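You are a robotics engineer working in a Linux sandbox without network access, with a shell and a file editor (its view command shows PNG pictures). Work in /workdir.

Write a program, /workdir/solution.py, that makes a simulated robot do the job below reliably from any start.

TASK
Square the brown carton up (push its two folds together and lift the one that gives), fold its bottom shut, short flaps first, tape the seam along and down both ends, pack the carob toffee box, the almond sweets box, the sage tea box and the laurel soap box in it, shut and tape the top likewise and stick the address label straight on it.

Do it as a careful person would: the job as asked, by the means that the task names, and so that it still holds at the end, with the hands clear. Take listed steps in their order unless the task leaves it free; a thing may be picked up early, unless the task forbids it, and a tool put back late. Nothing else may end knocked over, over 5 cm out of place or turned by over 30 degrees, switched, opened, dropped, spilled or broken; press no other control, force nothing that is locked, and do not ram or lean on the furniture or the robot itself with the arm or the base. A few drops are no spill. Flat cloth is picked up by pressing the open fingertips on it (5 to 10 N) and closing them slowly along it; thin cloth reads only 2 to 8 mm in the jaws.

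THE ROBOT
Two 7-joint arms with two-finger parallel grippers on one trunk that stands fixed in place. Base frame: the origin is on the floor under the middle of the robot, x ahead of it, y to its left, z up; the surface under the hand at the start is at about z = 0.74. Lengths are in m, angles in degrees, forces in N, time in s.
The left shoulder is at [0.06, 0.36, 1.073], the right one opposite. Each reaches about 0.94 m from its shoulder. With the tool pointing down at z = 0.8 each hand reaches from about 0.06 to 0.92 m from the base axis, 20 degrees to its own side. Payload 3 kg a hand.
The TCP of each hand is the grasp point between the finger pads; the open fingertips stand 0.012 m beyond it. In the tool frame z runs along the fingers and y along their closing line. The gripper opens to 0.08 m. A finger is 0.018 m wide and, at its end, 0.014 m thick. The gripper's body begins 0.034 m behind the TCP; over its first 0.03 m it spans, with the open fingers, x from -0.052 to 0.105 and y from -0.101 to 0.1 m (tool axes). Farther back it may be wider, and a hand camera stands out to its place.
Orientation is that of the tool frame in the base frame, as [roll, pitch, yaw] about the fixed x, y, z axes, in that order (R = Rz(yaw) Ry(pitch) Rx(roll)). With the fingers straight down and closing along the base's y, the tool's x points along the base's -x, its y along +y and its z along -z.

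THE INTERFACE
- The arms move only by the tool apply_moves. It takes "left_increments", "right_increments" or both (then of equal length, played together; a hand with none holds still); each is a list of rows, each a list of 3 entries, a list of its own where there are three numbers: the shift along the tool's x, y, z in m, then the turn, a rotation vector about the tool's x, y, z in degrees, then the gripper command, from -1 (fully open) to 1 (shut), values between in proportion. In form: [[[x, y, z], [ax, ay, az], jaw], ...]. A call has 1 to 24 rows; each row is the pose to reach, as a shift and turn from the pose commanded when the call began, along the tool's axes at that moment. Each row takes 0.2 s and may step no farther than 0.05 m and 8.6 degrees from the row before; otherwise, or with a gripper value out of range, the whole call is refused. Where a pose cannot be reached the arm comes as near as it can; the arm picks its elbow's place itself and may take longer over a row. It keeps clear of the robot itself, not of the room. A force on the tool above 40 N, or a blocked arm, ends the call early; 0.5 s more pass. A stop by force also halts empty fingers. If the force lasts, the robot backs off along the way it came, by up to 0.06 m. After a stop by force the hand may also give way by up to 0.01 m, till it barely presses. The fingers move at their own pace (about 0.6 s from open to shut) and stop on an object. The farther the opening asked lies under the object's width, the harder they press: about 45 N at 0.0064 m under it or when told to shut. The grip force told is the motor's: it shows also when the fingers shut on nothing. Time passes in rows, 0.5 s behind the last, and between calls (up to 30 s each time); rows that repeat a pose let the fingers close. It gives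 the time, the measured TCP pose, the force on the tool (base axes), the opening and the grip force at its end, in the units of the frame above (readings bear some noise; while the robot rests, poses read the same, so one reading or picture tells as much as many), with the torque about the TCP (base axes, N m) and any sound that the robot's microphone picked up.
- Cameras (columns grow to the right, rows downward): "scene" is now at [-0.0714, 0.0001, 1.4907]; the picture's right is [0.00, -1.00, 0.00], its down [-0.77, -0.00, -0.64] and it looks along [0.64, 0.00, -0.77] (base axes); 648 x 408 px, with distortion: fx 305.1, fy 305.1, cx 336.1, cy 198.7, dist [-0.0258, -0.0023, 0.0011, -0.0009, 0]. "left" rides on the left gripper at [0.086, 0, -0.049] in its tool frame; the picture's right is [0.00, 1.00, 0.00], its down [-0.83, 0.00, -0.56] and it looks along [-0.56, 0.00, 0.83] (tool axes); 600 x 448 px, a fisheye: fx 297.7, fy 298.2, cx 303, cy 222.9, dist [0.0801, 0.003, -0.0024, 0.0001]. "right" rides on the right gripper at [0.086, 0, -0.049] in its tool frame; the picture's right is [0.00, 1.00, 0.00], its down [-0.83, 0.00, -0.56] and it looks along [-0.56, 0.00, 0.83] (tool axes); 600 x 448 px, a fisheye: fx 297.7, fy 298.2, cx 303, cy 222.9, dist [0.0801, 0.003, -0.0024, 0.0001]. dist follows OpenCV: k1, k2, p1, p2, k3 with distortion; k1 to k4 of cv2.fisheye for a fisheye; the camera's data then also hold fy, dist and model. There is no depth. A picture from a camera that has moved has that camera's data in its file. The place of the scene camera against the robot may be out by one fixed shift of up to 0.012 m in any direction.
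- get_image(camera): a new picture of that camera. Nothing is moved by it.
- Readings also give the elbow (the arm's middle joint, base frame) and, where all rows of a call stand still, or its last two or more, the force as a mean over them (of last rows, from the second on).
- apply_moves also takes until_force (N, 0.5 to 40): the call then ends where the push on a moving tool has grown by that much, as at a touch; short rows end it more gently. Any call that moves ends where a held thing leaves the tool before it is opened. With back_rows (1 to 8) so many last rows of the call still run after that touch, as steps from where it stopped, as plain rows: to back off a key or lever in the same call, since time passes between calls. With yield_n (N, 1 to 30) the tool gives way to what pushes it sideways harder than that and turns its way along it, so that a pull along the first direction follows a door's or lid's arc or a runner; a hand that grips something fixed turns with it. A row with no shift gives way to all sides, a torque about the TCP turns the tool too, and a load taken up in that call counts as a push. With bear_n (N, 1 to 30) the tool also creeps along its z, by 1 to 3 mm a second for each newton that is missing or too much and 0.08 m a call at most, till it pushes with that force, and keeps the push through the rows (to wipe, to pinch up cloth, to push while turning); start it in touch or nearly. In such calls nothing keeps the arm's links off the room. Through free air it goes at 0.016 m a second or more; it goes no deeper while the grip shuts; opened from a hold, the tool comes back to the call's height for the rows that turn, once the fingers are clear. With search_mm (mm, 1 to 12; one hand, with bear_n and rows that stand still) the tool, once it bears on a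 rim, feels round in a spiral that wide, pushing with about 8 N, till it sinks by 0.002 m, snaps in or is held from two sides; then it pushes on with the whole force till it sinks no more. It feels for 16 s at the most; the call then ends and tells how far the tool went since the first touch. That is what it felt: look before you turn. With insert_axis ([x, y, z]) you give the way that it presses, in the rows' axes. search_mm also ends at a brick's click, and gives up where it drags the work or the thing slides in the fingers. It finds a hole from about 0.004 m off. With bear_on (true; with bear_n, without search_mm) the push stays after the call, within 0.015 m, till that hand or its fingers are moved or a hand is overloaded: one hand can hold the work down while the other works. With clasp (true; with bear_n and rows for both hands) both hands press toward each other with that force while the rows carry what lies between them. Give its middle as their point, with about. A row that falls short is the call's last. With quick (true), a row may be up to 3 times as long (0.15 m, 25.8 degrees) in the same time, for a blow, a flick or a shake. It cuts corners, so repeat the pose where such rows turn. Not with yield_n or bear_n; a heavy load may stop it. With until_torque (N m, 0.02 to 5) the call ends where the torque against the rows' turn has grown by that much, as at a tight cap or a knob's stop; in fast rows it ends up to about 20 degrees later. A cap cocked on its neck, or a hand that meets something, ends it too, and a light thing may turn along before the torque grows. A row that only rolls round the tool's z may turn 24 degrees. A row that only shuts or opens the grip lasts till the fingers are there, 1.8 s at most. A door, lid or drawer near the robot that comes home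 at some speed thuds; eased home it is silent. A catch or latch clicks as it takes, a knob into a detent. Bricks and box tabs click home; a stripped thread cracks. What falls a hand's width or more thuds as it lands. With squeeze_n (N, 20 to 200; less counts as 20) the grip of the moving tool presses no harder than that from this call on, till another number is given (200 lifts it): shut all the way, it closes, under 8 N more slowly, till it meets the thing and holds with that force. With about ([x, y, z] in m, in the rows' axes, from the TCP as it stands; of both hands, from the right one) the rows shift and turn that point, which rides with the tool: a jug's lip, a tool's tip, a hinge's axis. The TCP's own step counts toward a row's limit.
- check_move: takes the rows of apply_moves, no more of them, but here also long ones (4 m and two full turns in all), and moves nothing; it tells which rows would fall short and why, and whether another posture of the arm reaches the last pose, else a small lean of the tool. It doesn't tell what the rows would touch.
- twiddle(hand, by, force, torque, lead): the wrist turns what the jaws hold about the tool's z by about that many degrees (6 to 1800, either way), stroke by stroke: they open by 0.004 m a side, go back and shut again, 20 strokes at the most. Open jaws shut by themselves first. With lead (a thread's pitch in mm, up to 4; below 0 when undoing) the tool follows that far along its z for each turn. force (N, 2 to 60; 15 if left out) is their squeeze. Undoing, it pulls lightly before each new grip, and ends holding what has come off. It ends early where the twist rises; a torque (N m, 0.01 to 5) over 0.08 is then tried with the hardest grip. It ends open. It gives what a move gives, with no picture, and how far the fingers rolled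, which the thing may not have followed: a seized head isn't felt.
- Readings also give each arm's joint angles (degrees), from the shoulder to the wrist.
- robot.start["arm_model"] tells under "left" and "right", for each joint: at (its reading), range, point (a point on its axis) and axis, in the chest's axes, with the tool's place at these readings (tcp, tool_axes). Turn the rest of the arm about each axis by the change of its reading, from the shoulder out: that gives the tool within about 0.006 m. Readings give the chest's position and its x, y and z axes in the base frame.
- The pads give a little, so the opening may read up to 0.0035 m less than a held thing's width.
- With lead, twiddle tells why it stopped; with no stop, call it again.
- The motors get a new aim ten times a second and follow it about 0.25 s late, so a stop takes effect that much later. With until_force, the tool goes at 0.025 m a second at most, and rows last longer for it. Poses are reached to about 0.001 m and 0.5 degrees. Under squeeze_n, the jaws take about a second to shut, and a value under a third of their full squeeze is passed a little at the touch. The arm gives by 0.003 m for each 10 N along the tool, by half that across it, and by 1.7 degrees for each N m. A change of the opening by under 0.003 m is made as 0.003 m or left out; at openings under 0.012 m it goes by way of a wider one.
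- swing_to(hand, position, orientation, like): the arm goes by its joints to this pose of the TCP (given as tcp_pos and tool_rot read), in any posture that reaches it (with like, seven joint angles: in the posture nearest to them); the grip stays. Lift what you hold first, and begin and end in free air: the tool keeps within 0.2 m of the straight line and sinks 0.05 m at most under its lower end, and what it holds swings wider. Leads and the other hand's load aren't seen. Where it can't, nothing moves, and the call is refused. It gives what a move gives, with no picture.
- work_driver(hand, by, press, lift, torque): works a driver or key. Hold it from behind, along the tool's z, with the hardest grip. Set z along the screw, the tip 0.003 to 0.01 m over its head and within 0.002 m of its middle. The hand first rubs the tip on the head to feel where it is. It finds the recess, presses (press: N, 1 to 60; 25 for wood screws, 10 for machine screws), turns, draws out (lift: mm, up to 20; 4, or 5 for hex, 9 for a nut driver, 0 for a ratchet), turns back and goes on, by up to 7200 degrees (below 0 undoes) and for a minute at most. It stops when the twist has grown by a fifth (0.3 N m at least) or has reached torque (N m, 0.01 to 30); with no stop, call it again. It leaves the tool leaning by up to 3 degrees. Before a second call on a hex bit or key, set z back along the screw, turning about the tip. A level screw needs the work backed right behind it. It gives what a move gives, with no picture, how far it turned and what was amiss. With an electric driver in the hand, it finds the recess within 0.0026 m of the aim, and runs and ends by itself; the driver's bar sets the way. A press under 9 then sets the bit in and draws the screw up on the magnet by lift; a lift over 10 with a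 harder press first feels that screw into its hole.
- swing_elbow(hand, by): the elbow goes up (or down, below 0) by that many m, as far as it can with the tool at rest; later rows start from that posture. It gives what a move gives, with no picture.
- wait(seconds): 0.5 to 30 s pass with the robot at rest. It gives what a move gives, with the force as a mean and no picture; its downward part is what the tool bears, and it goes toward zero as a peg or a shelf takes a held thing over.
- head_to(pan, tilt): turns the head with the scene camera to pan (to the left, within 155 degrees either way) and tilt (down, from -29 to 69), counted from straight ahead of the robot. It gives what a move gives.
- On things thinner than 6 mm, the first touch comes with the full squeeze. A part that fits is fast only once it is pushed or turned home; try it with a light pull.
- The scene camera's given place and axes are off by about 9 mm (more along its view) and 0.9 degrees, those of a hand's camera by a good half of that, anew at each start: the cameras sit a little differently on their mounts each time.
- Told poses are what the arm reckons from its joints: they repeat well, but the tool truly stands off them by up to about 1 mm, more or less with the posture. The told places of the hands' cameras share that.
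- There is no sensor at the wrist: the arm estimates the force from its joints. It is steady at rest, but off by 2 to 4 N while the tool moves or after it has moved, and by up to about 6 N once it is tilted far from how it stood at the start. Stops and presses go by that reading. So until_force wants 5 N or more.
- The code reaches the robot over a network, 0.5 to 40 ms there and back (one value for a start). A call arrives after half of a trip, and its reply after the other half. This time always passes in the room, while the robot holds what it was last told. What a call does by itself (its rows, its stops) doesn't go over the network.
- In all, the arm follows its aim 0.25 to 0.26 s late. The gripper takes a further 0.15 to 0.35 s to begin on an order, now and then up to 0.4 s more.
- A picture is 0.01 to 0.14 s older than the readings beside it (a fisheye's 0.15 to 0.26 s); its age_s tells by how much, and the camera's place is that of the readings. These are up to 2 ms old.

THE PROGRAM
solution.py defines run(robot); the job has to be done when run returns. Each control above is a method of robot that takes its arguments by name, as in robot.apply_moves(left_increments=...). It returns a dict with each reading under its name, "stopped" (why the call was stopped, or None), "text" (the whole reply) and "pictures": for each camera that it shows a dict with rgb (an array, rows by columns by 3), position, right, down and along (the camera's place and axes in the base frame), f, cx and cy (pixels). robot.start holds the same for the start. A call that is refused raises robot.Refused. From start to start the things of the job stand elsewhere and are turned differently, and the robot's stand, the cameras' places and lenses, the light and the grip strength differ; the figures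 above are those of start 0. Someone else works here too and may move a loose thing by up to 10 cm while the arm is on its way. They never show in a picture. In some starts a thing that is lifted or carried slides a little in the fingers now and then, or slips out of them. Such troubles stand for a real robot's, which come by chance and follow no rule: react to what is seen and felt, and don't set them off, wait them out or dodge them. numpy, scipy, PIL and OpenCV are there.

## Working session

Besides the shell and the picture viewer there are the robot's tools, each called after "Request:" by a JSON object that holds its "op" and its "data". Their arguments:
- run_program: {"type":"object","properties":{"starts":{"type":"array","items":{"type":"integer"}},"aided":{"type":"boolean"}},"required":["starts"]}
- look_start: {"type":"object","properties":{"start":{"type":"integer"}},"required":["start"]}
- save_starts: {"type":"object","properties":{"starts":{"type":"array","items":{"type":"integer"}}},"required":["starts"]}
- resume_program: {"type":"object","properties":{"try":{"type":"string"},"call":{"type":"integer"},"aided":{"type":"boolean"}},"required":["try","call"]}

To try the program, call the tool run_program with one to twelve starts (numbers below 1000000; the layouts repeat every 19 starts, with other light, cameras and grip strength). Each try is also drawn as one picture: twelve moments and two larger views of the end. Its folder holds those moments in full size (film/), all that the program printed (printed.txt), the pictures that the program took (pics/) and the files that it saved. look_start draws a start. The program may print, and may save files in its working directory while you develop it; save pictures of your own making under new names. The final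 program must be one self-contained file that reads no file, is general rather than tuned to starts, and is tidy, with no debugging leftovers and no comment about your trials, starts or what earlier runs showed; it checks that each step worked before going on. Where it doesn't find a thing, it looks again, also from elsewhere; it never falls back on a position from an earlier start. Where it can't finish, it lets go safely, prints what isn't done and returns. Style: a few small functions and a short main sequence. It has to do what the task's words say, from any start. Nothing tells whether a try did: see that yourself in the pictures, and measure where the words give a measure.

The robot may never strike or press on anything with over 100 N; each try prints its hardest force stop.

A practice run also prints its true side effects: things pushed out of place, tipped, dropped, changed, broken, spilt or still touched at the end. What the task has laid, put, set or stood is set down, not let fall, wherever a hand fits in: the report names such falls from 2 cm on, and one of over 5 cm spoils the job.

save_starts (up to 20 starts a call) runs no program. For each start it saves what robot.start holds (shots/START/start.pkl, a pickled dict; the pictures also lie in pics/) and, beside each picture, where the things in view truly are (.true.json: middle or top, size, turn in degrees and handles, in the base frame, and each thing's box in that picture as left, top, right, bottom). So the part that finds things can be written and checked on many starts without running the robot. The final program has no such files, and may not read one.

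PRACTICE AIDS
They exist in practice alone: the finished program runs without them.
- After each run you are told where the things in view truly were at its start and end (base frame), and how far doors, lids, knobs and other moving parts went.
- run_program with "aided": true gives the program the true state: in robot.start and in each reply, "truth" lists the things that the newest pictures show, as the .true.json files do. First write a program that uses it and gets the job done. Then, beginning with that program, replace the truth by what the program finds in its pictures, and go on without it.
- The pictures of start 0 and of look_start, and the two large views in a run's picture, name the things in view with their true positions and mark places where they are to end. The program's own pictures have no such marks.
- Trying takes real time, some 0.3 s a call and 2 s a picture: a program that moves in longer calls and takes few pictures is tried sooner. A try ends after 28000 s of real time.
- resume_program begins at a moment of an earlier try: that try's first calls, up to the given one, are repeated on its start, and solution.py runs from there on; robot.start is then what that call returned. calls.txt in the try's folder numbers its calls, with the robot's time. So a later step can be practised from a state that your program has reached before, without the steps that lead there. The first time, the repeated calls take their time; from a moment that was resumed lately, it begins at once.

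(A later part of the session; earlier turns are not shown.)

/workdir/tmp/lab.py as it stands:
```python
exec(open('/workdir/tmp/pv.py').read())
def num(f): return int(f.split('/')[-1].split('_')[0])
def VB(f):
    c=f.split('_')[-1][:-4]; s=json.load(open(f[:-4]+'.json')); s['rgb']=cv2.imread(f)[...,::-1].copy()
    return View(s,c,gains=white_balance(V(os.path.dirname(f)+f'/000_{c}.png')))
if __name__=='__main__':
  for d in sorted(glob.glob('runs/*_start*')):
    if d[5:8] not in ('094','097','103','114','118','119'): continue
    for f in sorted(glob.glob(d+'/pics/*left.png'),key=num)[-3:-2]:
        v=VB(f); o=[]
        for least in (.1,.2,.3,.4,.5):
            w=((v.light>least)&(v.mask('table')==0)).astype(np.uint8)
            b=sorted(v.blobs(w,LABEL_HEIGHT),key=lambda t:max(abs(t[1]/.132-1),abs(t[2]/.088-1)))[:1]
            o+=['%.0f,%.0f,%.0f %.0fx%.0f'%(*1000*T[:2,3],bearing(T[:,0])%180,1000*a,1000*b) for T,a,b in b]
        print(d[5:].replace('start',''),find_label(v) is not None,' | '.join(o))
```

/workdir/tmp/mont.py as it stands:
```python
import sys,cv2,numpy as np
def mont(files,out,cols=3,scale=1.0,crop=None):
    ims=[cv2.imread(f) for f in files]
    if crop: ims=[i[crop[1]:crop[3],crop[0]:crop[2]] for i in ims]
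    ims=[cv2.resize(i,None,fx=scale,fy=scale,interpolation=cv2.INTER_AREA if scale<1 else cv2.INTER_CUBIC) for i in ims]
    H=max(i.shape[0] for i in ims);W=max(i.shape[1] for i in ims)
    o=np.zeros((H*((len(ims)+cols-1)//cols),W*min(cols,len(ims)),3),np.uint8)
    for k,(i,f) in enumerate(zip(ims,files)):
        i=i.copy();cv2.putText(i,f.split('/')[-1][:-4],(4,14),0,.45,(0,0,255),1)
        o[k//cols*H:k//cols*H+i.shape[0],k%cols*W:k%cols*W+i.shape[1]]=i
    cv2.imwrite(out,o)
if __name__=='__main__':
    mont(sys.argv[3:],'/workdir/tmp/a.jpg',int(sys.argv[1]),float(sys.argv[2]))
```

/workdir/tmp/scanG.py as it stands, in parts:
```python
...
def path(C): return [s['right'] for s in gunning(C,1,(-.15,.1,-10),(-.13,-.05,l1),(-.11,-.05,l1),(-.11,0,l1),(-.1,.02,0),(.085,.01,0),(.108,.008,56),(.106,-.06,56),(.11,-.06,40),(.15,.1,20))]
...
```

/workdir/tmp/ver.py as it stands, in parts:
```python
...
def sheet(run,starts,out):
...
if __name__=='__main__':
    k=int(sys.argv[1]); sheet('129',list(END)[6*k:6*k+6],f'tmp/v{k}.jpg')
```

```bash
cd /workdir && python3 - <<'E'
s=open('tmp/ver.py').read()
import re
s=re.sub(r"END=\{.*\}\n","END={169:(.373,-.229,45),171:(.407,-.16,37),172:(.411,-.196,36),173:(.396,-.114,39),174:(.381,-.16,43),175:(.412,-.094,37),176:(.411,-.112,42),177:(.459,-.163,31),178:(.405,-.092,41),179:(.392,-.108,41),180:(.389,-.034,46),185:(.282,-.072,63),157:(.396,-.103,39),158:(.431,-.17,37),159:(.394,-.109,45),160:(.417,-.092,34),161:(.411,-.017,37),163:(.405,-.134,37),165:(.404,-.1,38),167:(.407,-.215,37),168:(.419,-.089,35),170:(.409,-.094,37)}\n",s)
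s=s.replace("sheet('129',","sheet('133' if k<2 else '132',")
open('tmp/ver.py','w').write(s)
E
export OMP_NUM_THREADS=1; (python3 tmp/ver.py 0; python3 tmp/ver.py 2) & (python3 tmp/ver.py 1; python3 tmp/ver.py 3); wait; for s in 180 185; do ls runs/133_start$s/pics | grep png | sed 's/.png//; s/_left/l/; s/_right/r/; s/_scene/s/' | tr '\n' ' '; echo; awk '{print substr($4,1,1)}' runs/133_start$s/calls.txt | tr -d '\n'; echo; echo; done
```

```text
000l 000r 000s 002l 003r 006s 011s 012s 015l 019l 022l 026l 030l 038r 041r 045r 048r 052r 060s 074l 092l 099l 117l 123r 140r 149l 166l 172r 179r 186r 203r 210l 211r 212s 220l 221r 222s 226l 227r 228s 236l 237r 238s 244l 245r 246s 256l 257r 258s 264l 265r 266s 276l 277r 278s 284l 285r 286s 297l 298r 299s 303l 304r 305s 313l 314r 315s 321l 322r 323s 327l 328r 329s 333l 334r 335s 340l 341r 342s 346l 347r 348s 354l 355r 356s 362l 363r 364s 372l 373r 374s 379r 385r 388r 395r 396l 397s 455l 456s 457s 466r 474l 475r 476s 485l 486r 487s 493l 494r 495s 505l 506r 507s 513l 514r 515s 519l 520r 521s 526l 535l 536r 537s 546l 555l 556r 557s 566l 575l 576r 577s 588r 597l 598r 599s 611l 612r 613s 619l 620r 621s 634l 635r 636s 644l 645r 646s 650r 656r 659r 666r 667l 668s 729l 730s 731s 740r 743l 755r 756l 757r 758s 778l 779r 780s 781r 
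wgghwgaawggawgawgawgawgawgaawawgawgawgawgawgaawaawgawwwwaaawgaaaaaaawaaaaawgaaawgaaaaaaawaaaaawgaaawgaaaaaaawaaaaawgaaasawgaaaaaaawaaaaawgaaawgaaaaawgaaaawgaaaaaaawaaaaawgasaawgggaaaaaawgggaawgggaaaaaawgggasaawgggaaaaaaawgggasaawgggaaaaaaawgggasaawgggaaaaaaaaawgggaawgggaaaaaawgggasaawgggaawgggaawgggaaawgggaawgggaaaawgggaaaawgggaaaaaawgggasawgaaaaagaagaaaawgggaaaaaaaaaaaaaaaaaaaaaaaaaaaaaaaaaaaaaaaaaaaaaaaaaaaaaawgggawaaaaawgasaasawgggaaaaaaawgggasaawgggaaaaaaaawgggasaawgggaawgggaaawgaaaaaaawgggaaaaawawgaaaaaaawgggaaaaawawgaaaaaaawgggaaaaawaaawgaaaaaaawgggaaaaawaasawgggaaaawgggasaaaawaaaawgggaaaaaawgggaawgaaaaagaagaaaaawgggaaaaaaaaaaaaaaaaaaaaaaaaaaaaaaaaaaaaaaaaaaaaaaaaaaaaaaaaaawgggawaaaaawgawgaaaaaasaaawggggaaaaaaaaaaaaaaaaaawggggaawaa

000l 000r 000s 002l 003r 006s 011s 012s 015l 019l 022l 026l 030l 037r 041r 044r 048r 052r 060s 076l 091s 097l 115s 121l 138l 145l 146r 147s 156l 157r 158s 165r 182r 189r 196r 203l 204r 205s 221l 222r 223s 233l 234r 235s 241l 242r 243s 253l 254r 255s 261l 262r 263s 274l 275r 276s 280l 281r 282s 290l 291r 292s 298l 299r 300s 304l 305r 306s 310l 311r 312s 317l 318r 319s 325l 326r 327s 333l 334r 335s 341l 342r 343s 351l 352r 353s 356r 362r 365r 374r 375l 376s 429l 430s 431s 441r 449l 450r 451s 457l 458r 459s 468l 469r 470s 476l 477r 478s 488l 489r 490s 496l 497r 498s 502l 503r 504s 509l 518l 519r 520s 532r 544l 545r 546s 557r 566l 567r 568s 577r 586l 587r 588s 600l 601r 602s 608l 609r 610s 616l 617r 618s 626l 627r 628s 632r 638r 646s 649r 655r 658r 666r 667l 668s 720l 721s 722s 732r 735l 752r 753l 754r 755s 775l 776r 777s 778r 
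wgghwgaawggawgawgawgawgawgaawawgawgawgawgawgaawaawgawwwwaaasawgaaaaaaaawaagaaawgaaaaaaawaaawaagaaawgaaaaaaawaaaaawgasaawgggaaaaaawgggaaaawgaaaaaaawaaaaawgaaaawgaaaaawgasaawgggaaaaaaawaaaawgggaaaaaaawgggasaawgggaaaaaaawgggasaawgggaaaaaaaaawgggaawgggaaaaaawgggasaawgggaawgggaawgggaaawgggasaawgggaaaawgggasaawgggaaaaaawgggawgaaaaagaagasaaaawgggaaaaaaaaaaaaaaaaaaaaaaaaaaaaaaaaaaaaaaaaaaaaaaaaawgggaawaaaaawgasaaawgggasaawgggaaaaaaawgggasaawgggaaaaaaaawgggasaawgggaawgggaaawgaaaaaaawgggaaaaawaaaawgaaaaaaasawgggaaaaawasawgaaaaaaawgggaaaaawawgaaaaaaawgggaaaaawasaawgggaaaawgggasaawgggaaaaaawgggaawgaaaaagaaaawaagawgaaaaagaagasaaaawgggaaaaaaaaaaaaaaaaaaaaaaaaaaaaaaaaaaaaaaaaaaaaaaaaawgggaawaaaaawgawgaaaaaasaasssawggggaaaaaaaaaaaaaaaaaawggggaawaa
```

View /workdir/tmp/v0.jpg

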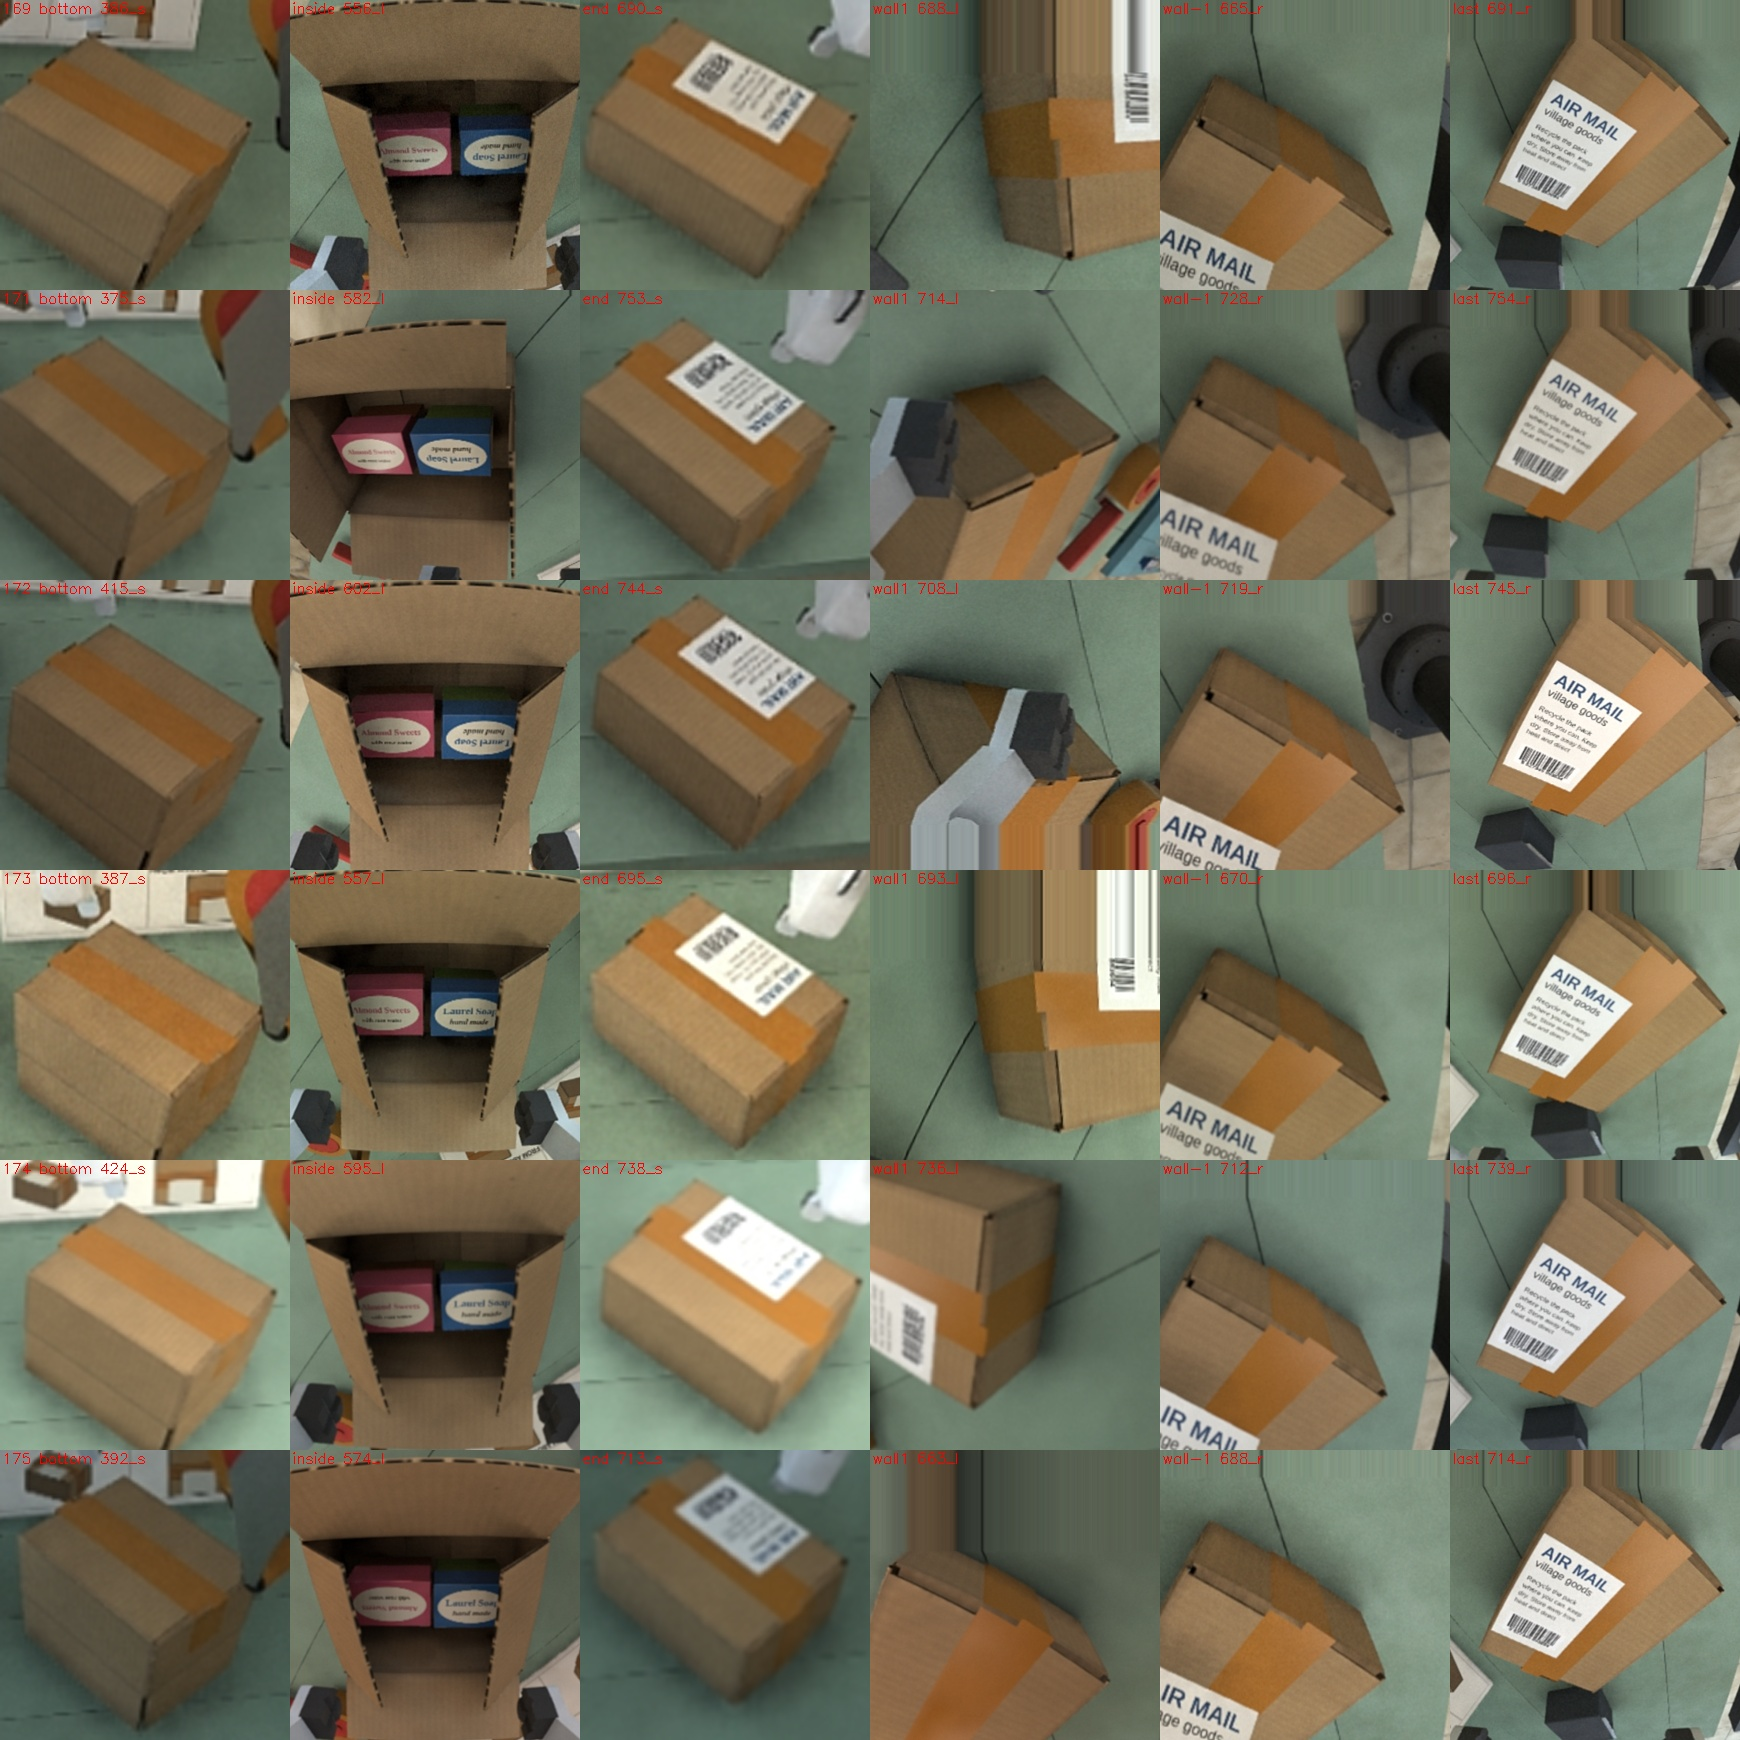

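View /workdir/tmp/v1.jpg

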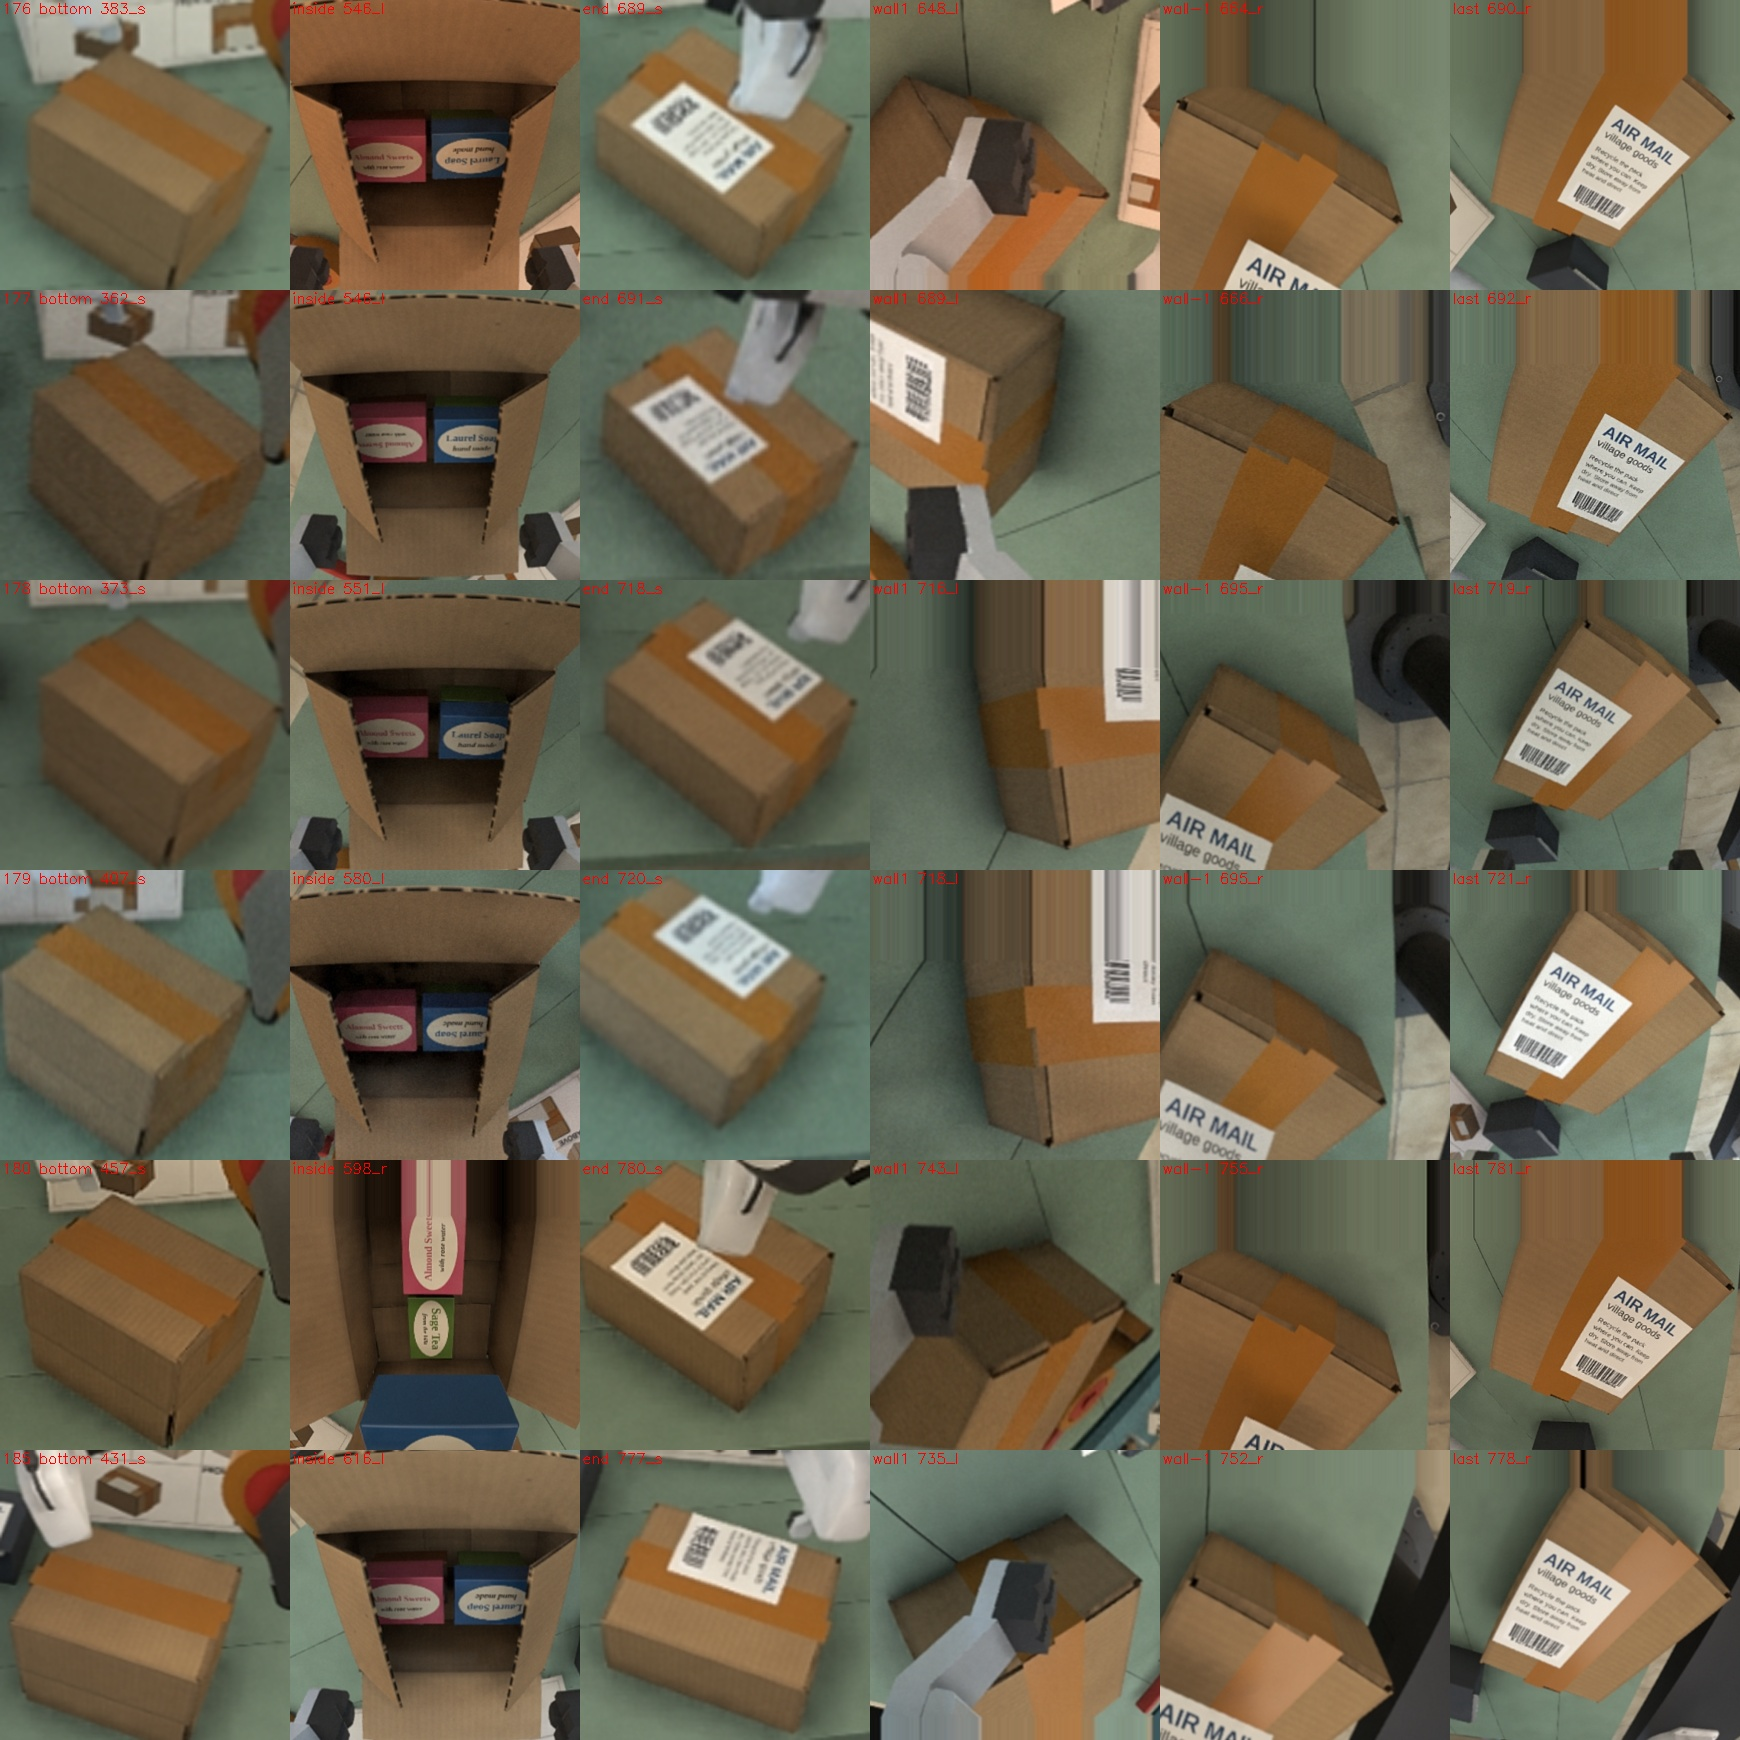

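```bash
cd /workdir && python3 - <<'E'
import cv2,numpy as np,sys
sys.path.insert(0,'tmp')
from mont import mont
a=np.vstack([cv2.imread('tmp/v2.jpg'),cv2.imread('tmp/v3.jpg')]); cv2.imwrite('tmp/b.jpg',cv2.resize(a,None,fx=.66,fy=.66,interpolation=cv2.INTER_AREA))
p='runs/133_start180/pics/';q='runs/133_start185/pics/'
mont([p+'611_left.png',p+'621_scene.png',p+'634_left.png',p+'636_scene.png',q+'205_scene.png',q+'204_right.png',q+'223_scene.png',q+'222_right.png',q+'203_left.png',q+'221_left.png',q+'235_scene.png',q+'646_scene.png'],'tmp/a.jpg',4,.6)
E
```

```text
(no output)
```

View /workdir/tmp/a.jpg

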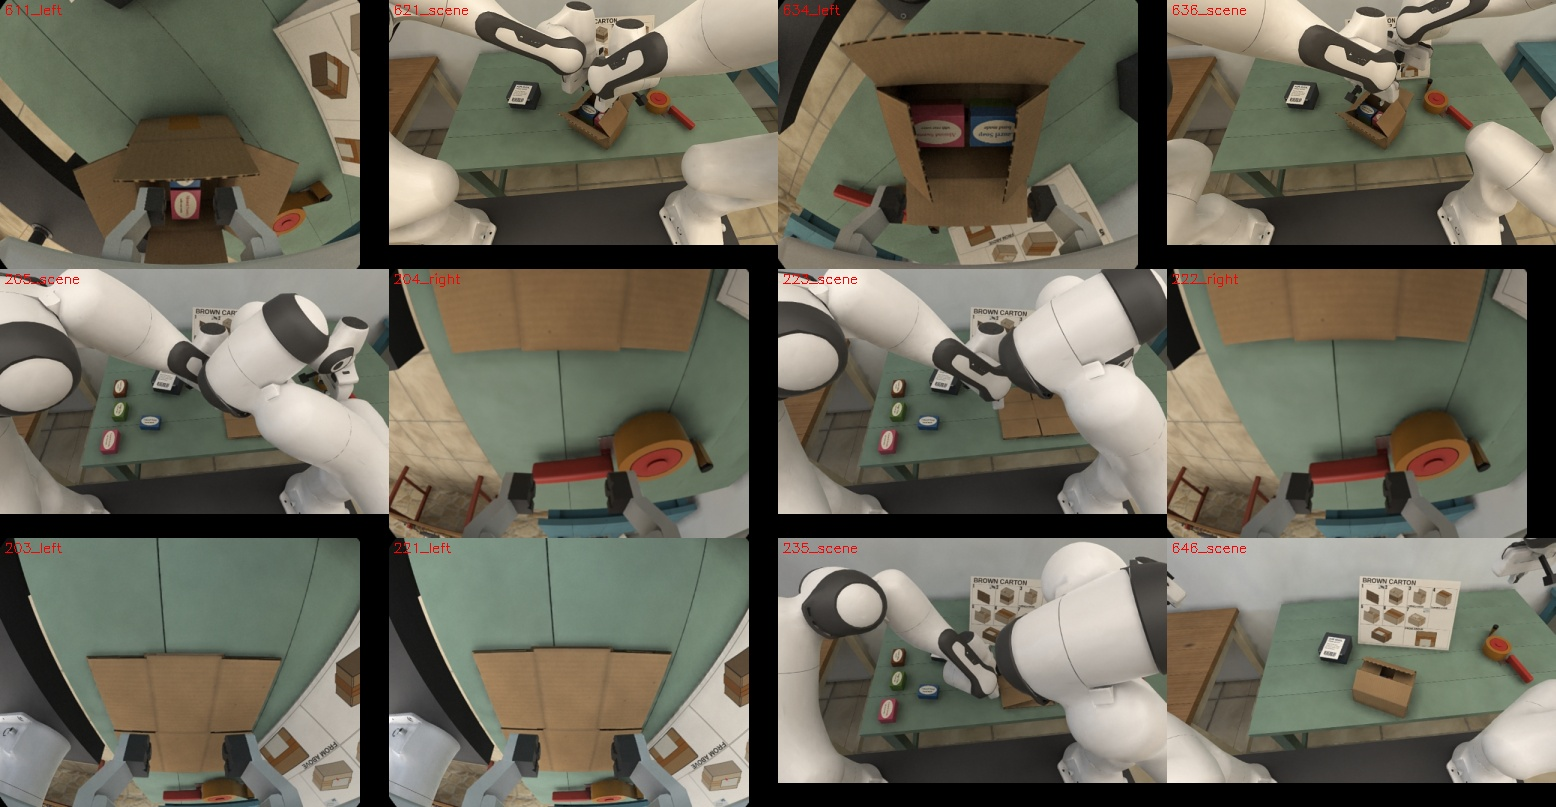

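View /workdir/tmp/b.jpg

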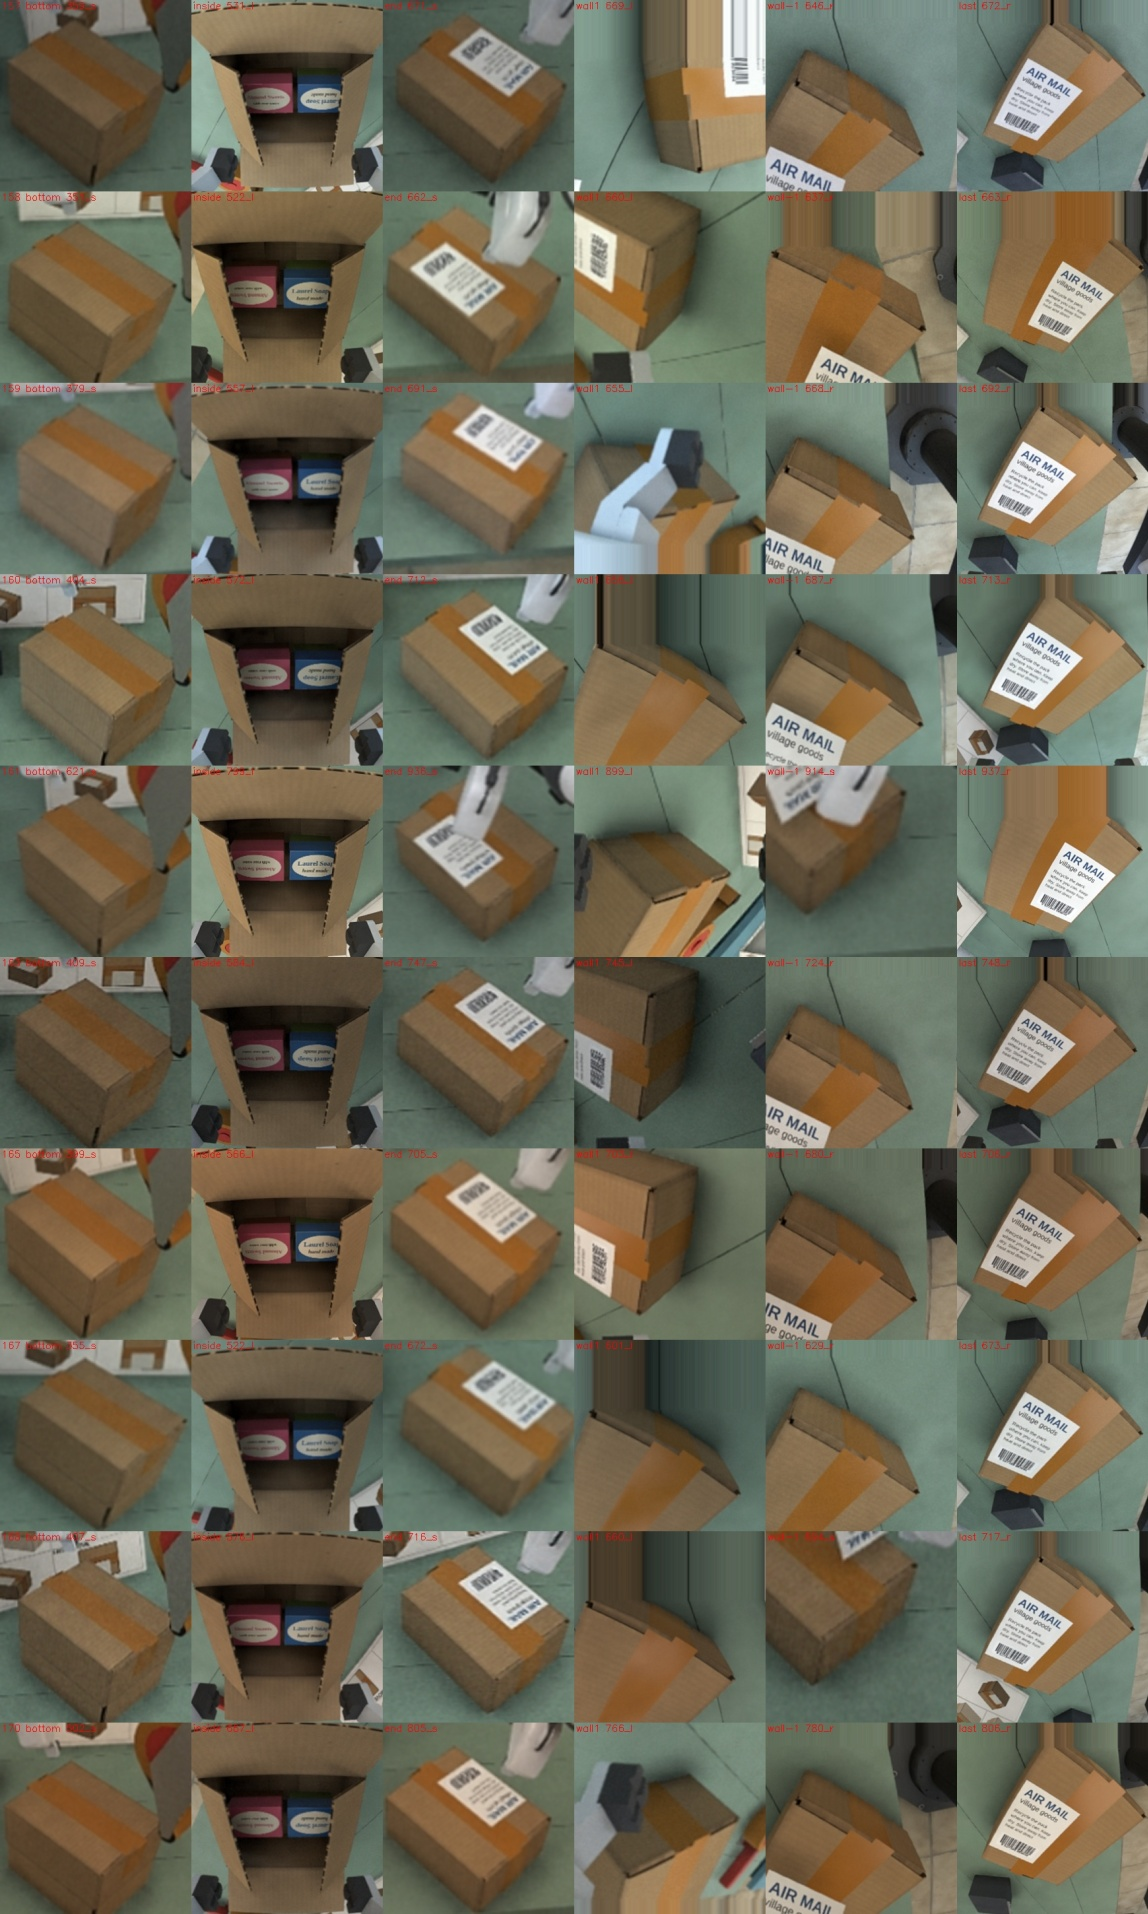

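```bash
cd /workdir && cmp solution.py runs/133_start185/solution.py && cmp solution.py runs/132_start157/solution.py && echo "identical to tested file"; grep -n -E "open\(|imread|imwrite|np\.load|np\.save|pickle|truth|TODO|debug|#" solution.py | head; head -22 solution.py; tail -16 solution.py; cat runs/13[23]_start*/printed.txt | sed -E 's/stopped in row [0-9]+ //; s/; the commanded.*//' | sort | uniq -c | sort -rn; grep -l "left the tool" runs/13[23]_start*/printed.txt | wc -l
```

```text
identical to tested file
import time
from functools import cache, partial, reduce
from itertools import chain, groupby, product

import cv2
import numpy as np
from scipy.spatial.transform import Rotation

HANDS = ("left", "right")
SIDE = {"left": -1, "right": 1}
X, Y, Z = np.eye(3)
TABLE = 0.74
TIP, FINGER = 0.012, 0.009
LONG, WIDE, HIGH, FLAP, CARD = 0.102, 0.077, 0.091, 0.075, 0.004


class Failed(Exception):
    """A step of the job did not work."""


class GivenUp(Exception):
    """A step of the job did not work however often it was tried."""


STEPS = [look_around, choose_places, lay_out, ready_boxes, square_up, splay, fold_short_flaps, fold_long_flaps, tape, return_gun,
         turn_over, splay, pack, recentre, fold_short_flaps, fold_long_flaps, tape, stow_gun, stick_label, inspect_label]


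def run(robot):
    scene = Scene(Arms(robot))
    to_do = list(STEPS)
    try:
        while to_do:
            insist(to_do[0], scene)
            to_do.pop(0)
    except GivenUp:
        print("Not done:", ", ".join(step.__name__.replace("_", " ") for step in to_do))
    finish(scene)
     14 a move was stopped ((right hand): the held thing left the tool
     11 a move was stopped ((left hand): the held thing left the tool
      6 the almond sweets box is nowhere to be seen
      3 the tape gun cannot be laid the right way up
      3 the almond sweets box is not in the hand
      1 the label has stayed on its feeder
      1 the carob toffee box is not in the hand
      1 the arms find no way to their next place
      1 a move was stopped (fell short)
      1 a move was stopped ((right hand): the force on the tool passed its limit at 47 N (the readings are from after the stop)
      1 a move was stopped ((right hand): the force on the tool passed its limit at 40 N (the readings are from after the stop)
      1 Not done: tape, stow gun, stick label, inspect label
      1 Not done: pack, recentre, fold short flaps, fold long flaps, tape, stow gun, stick label, inspect label
12
```

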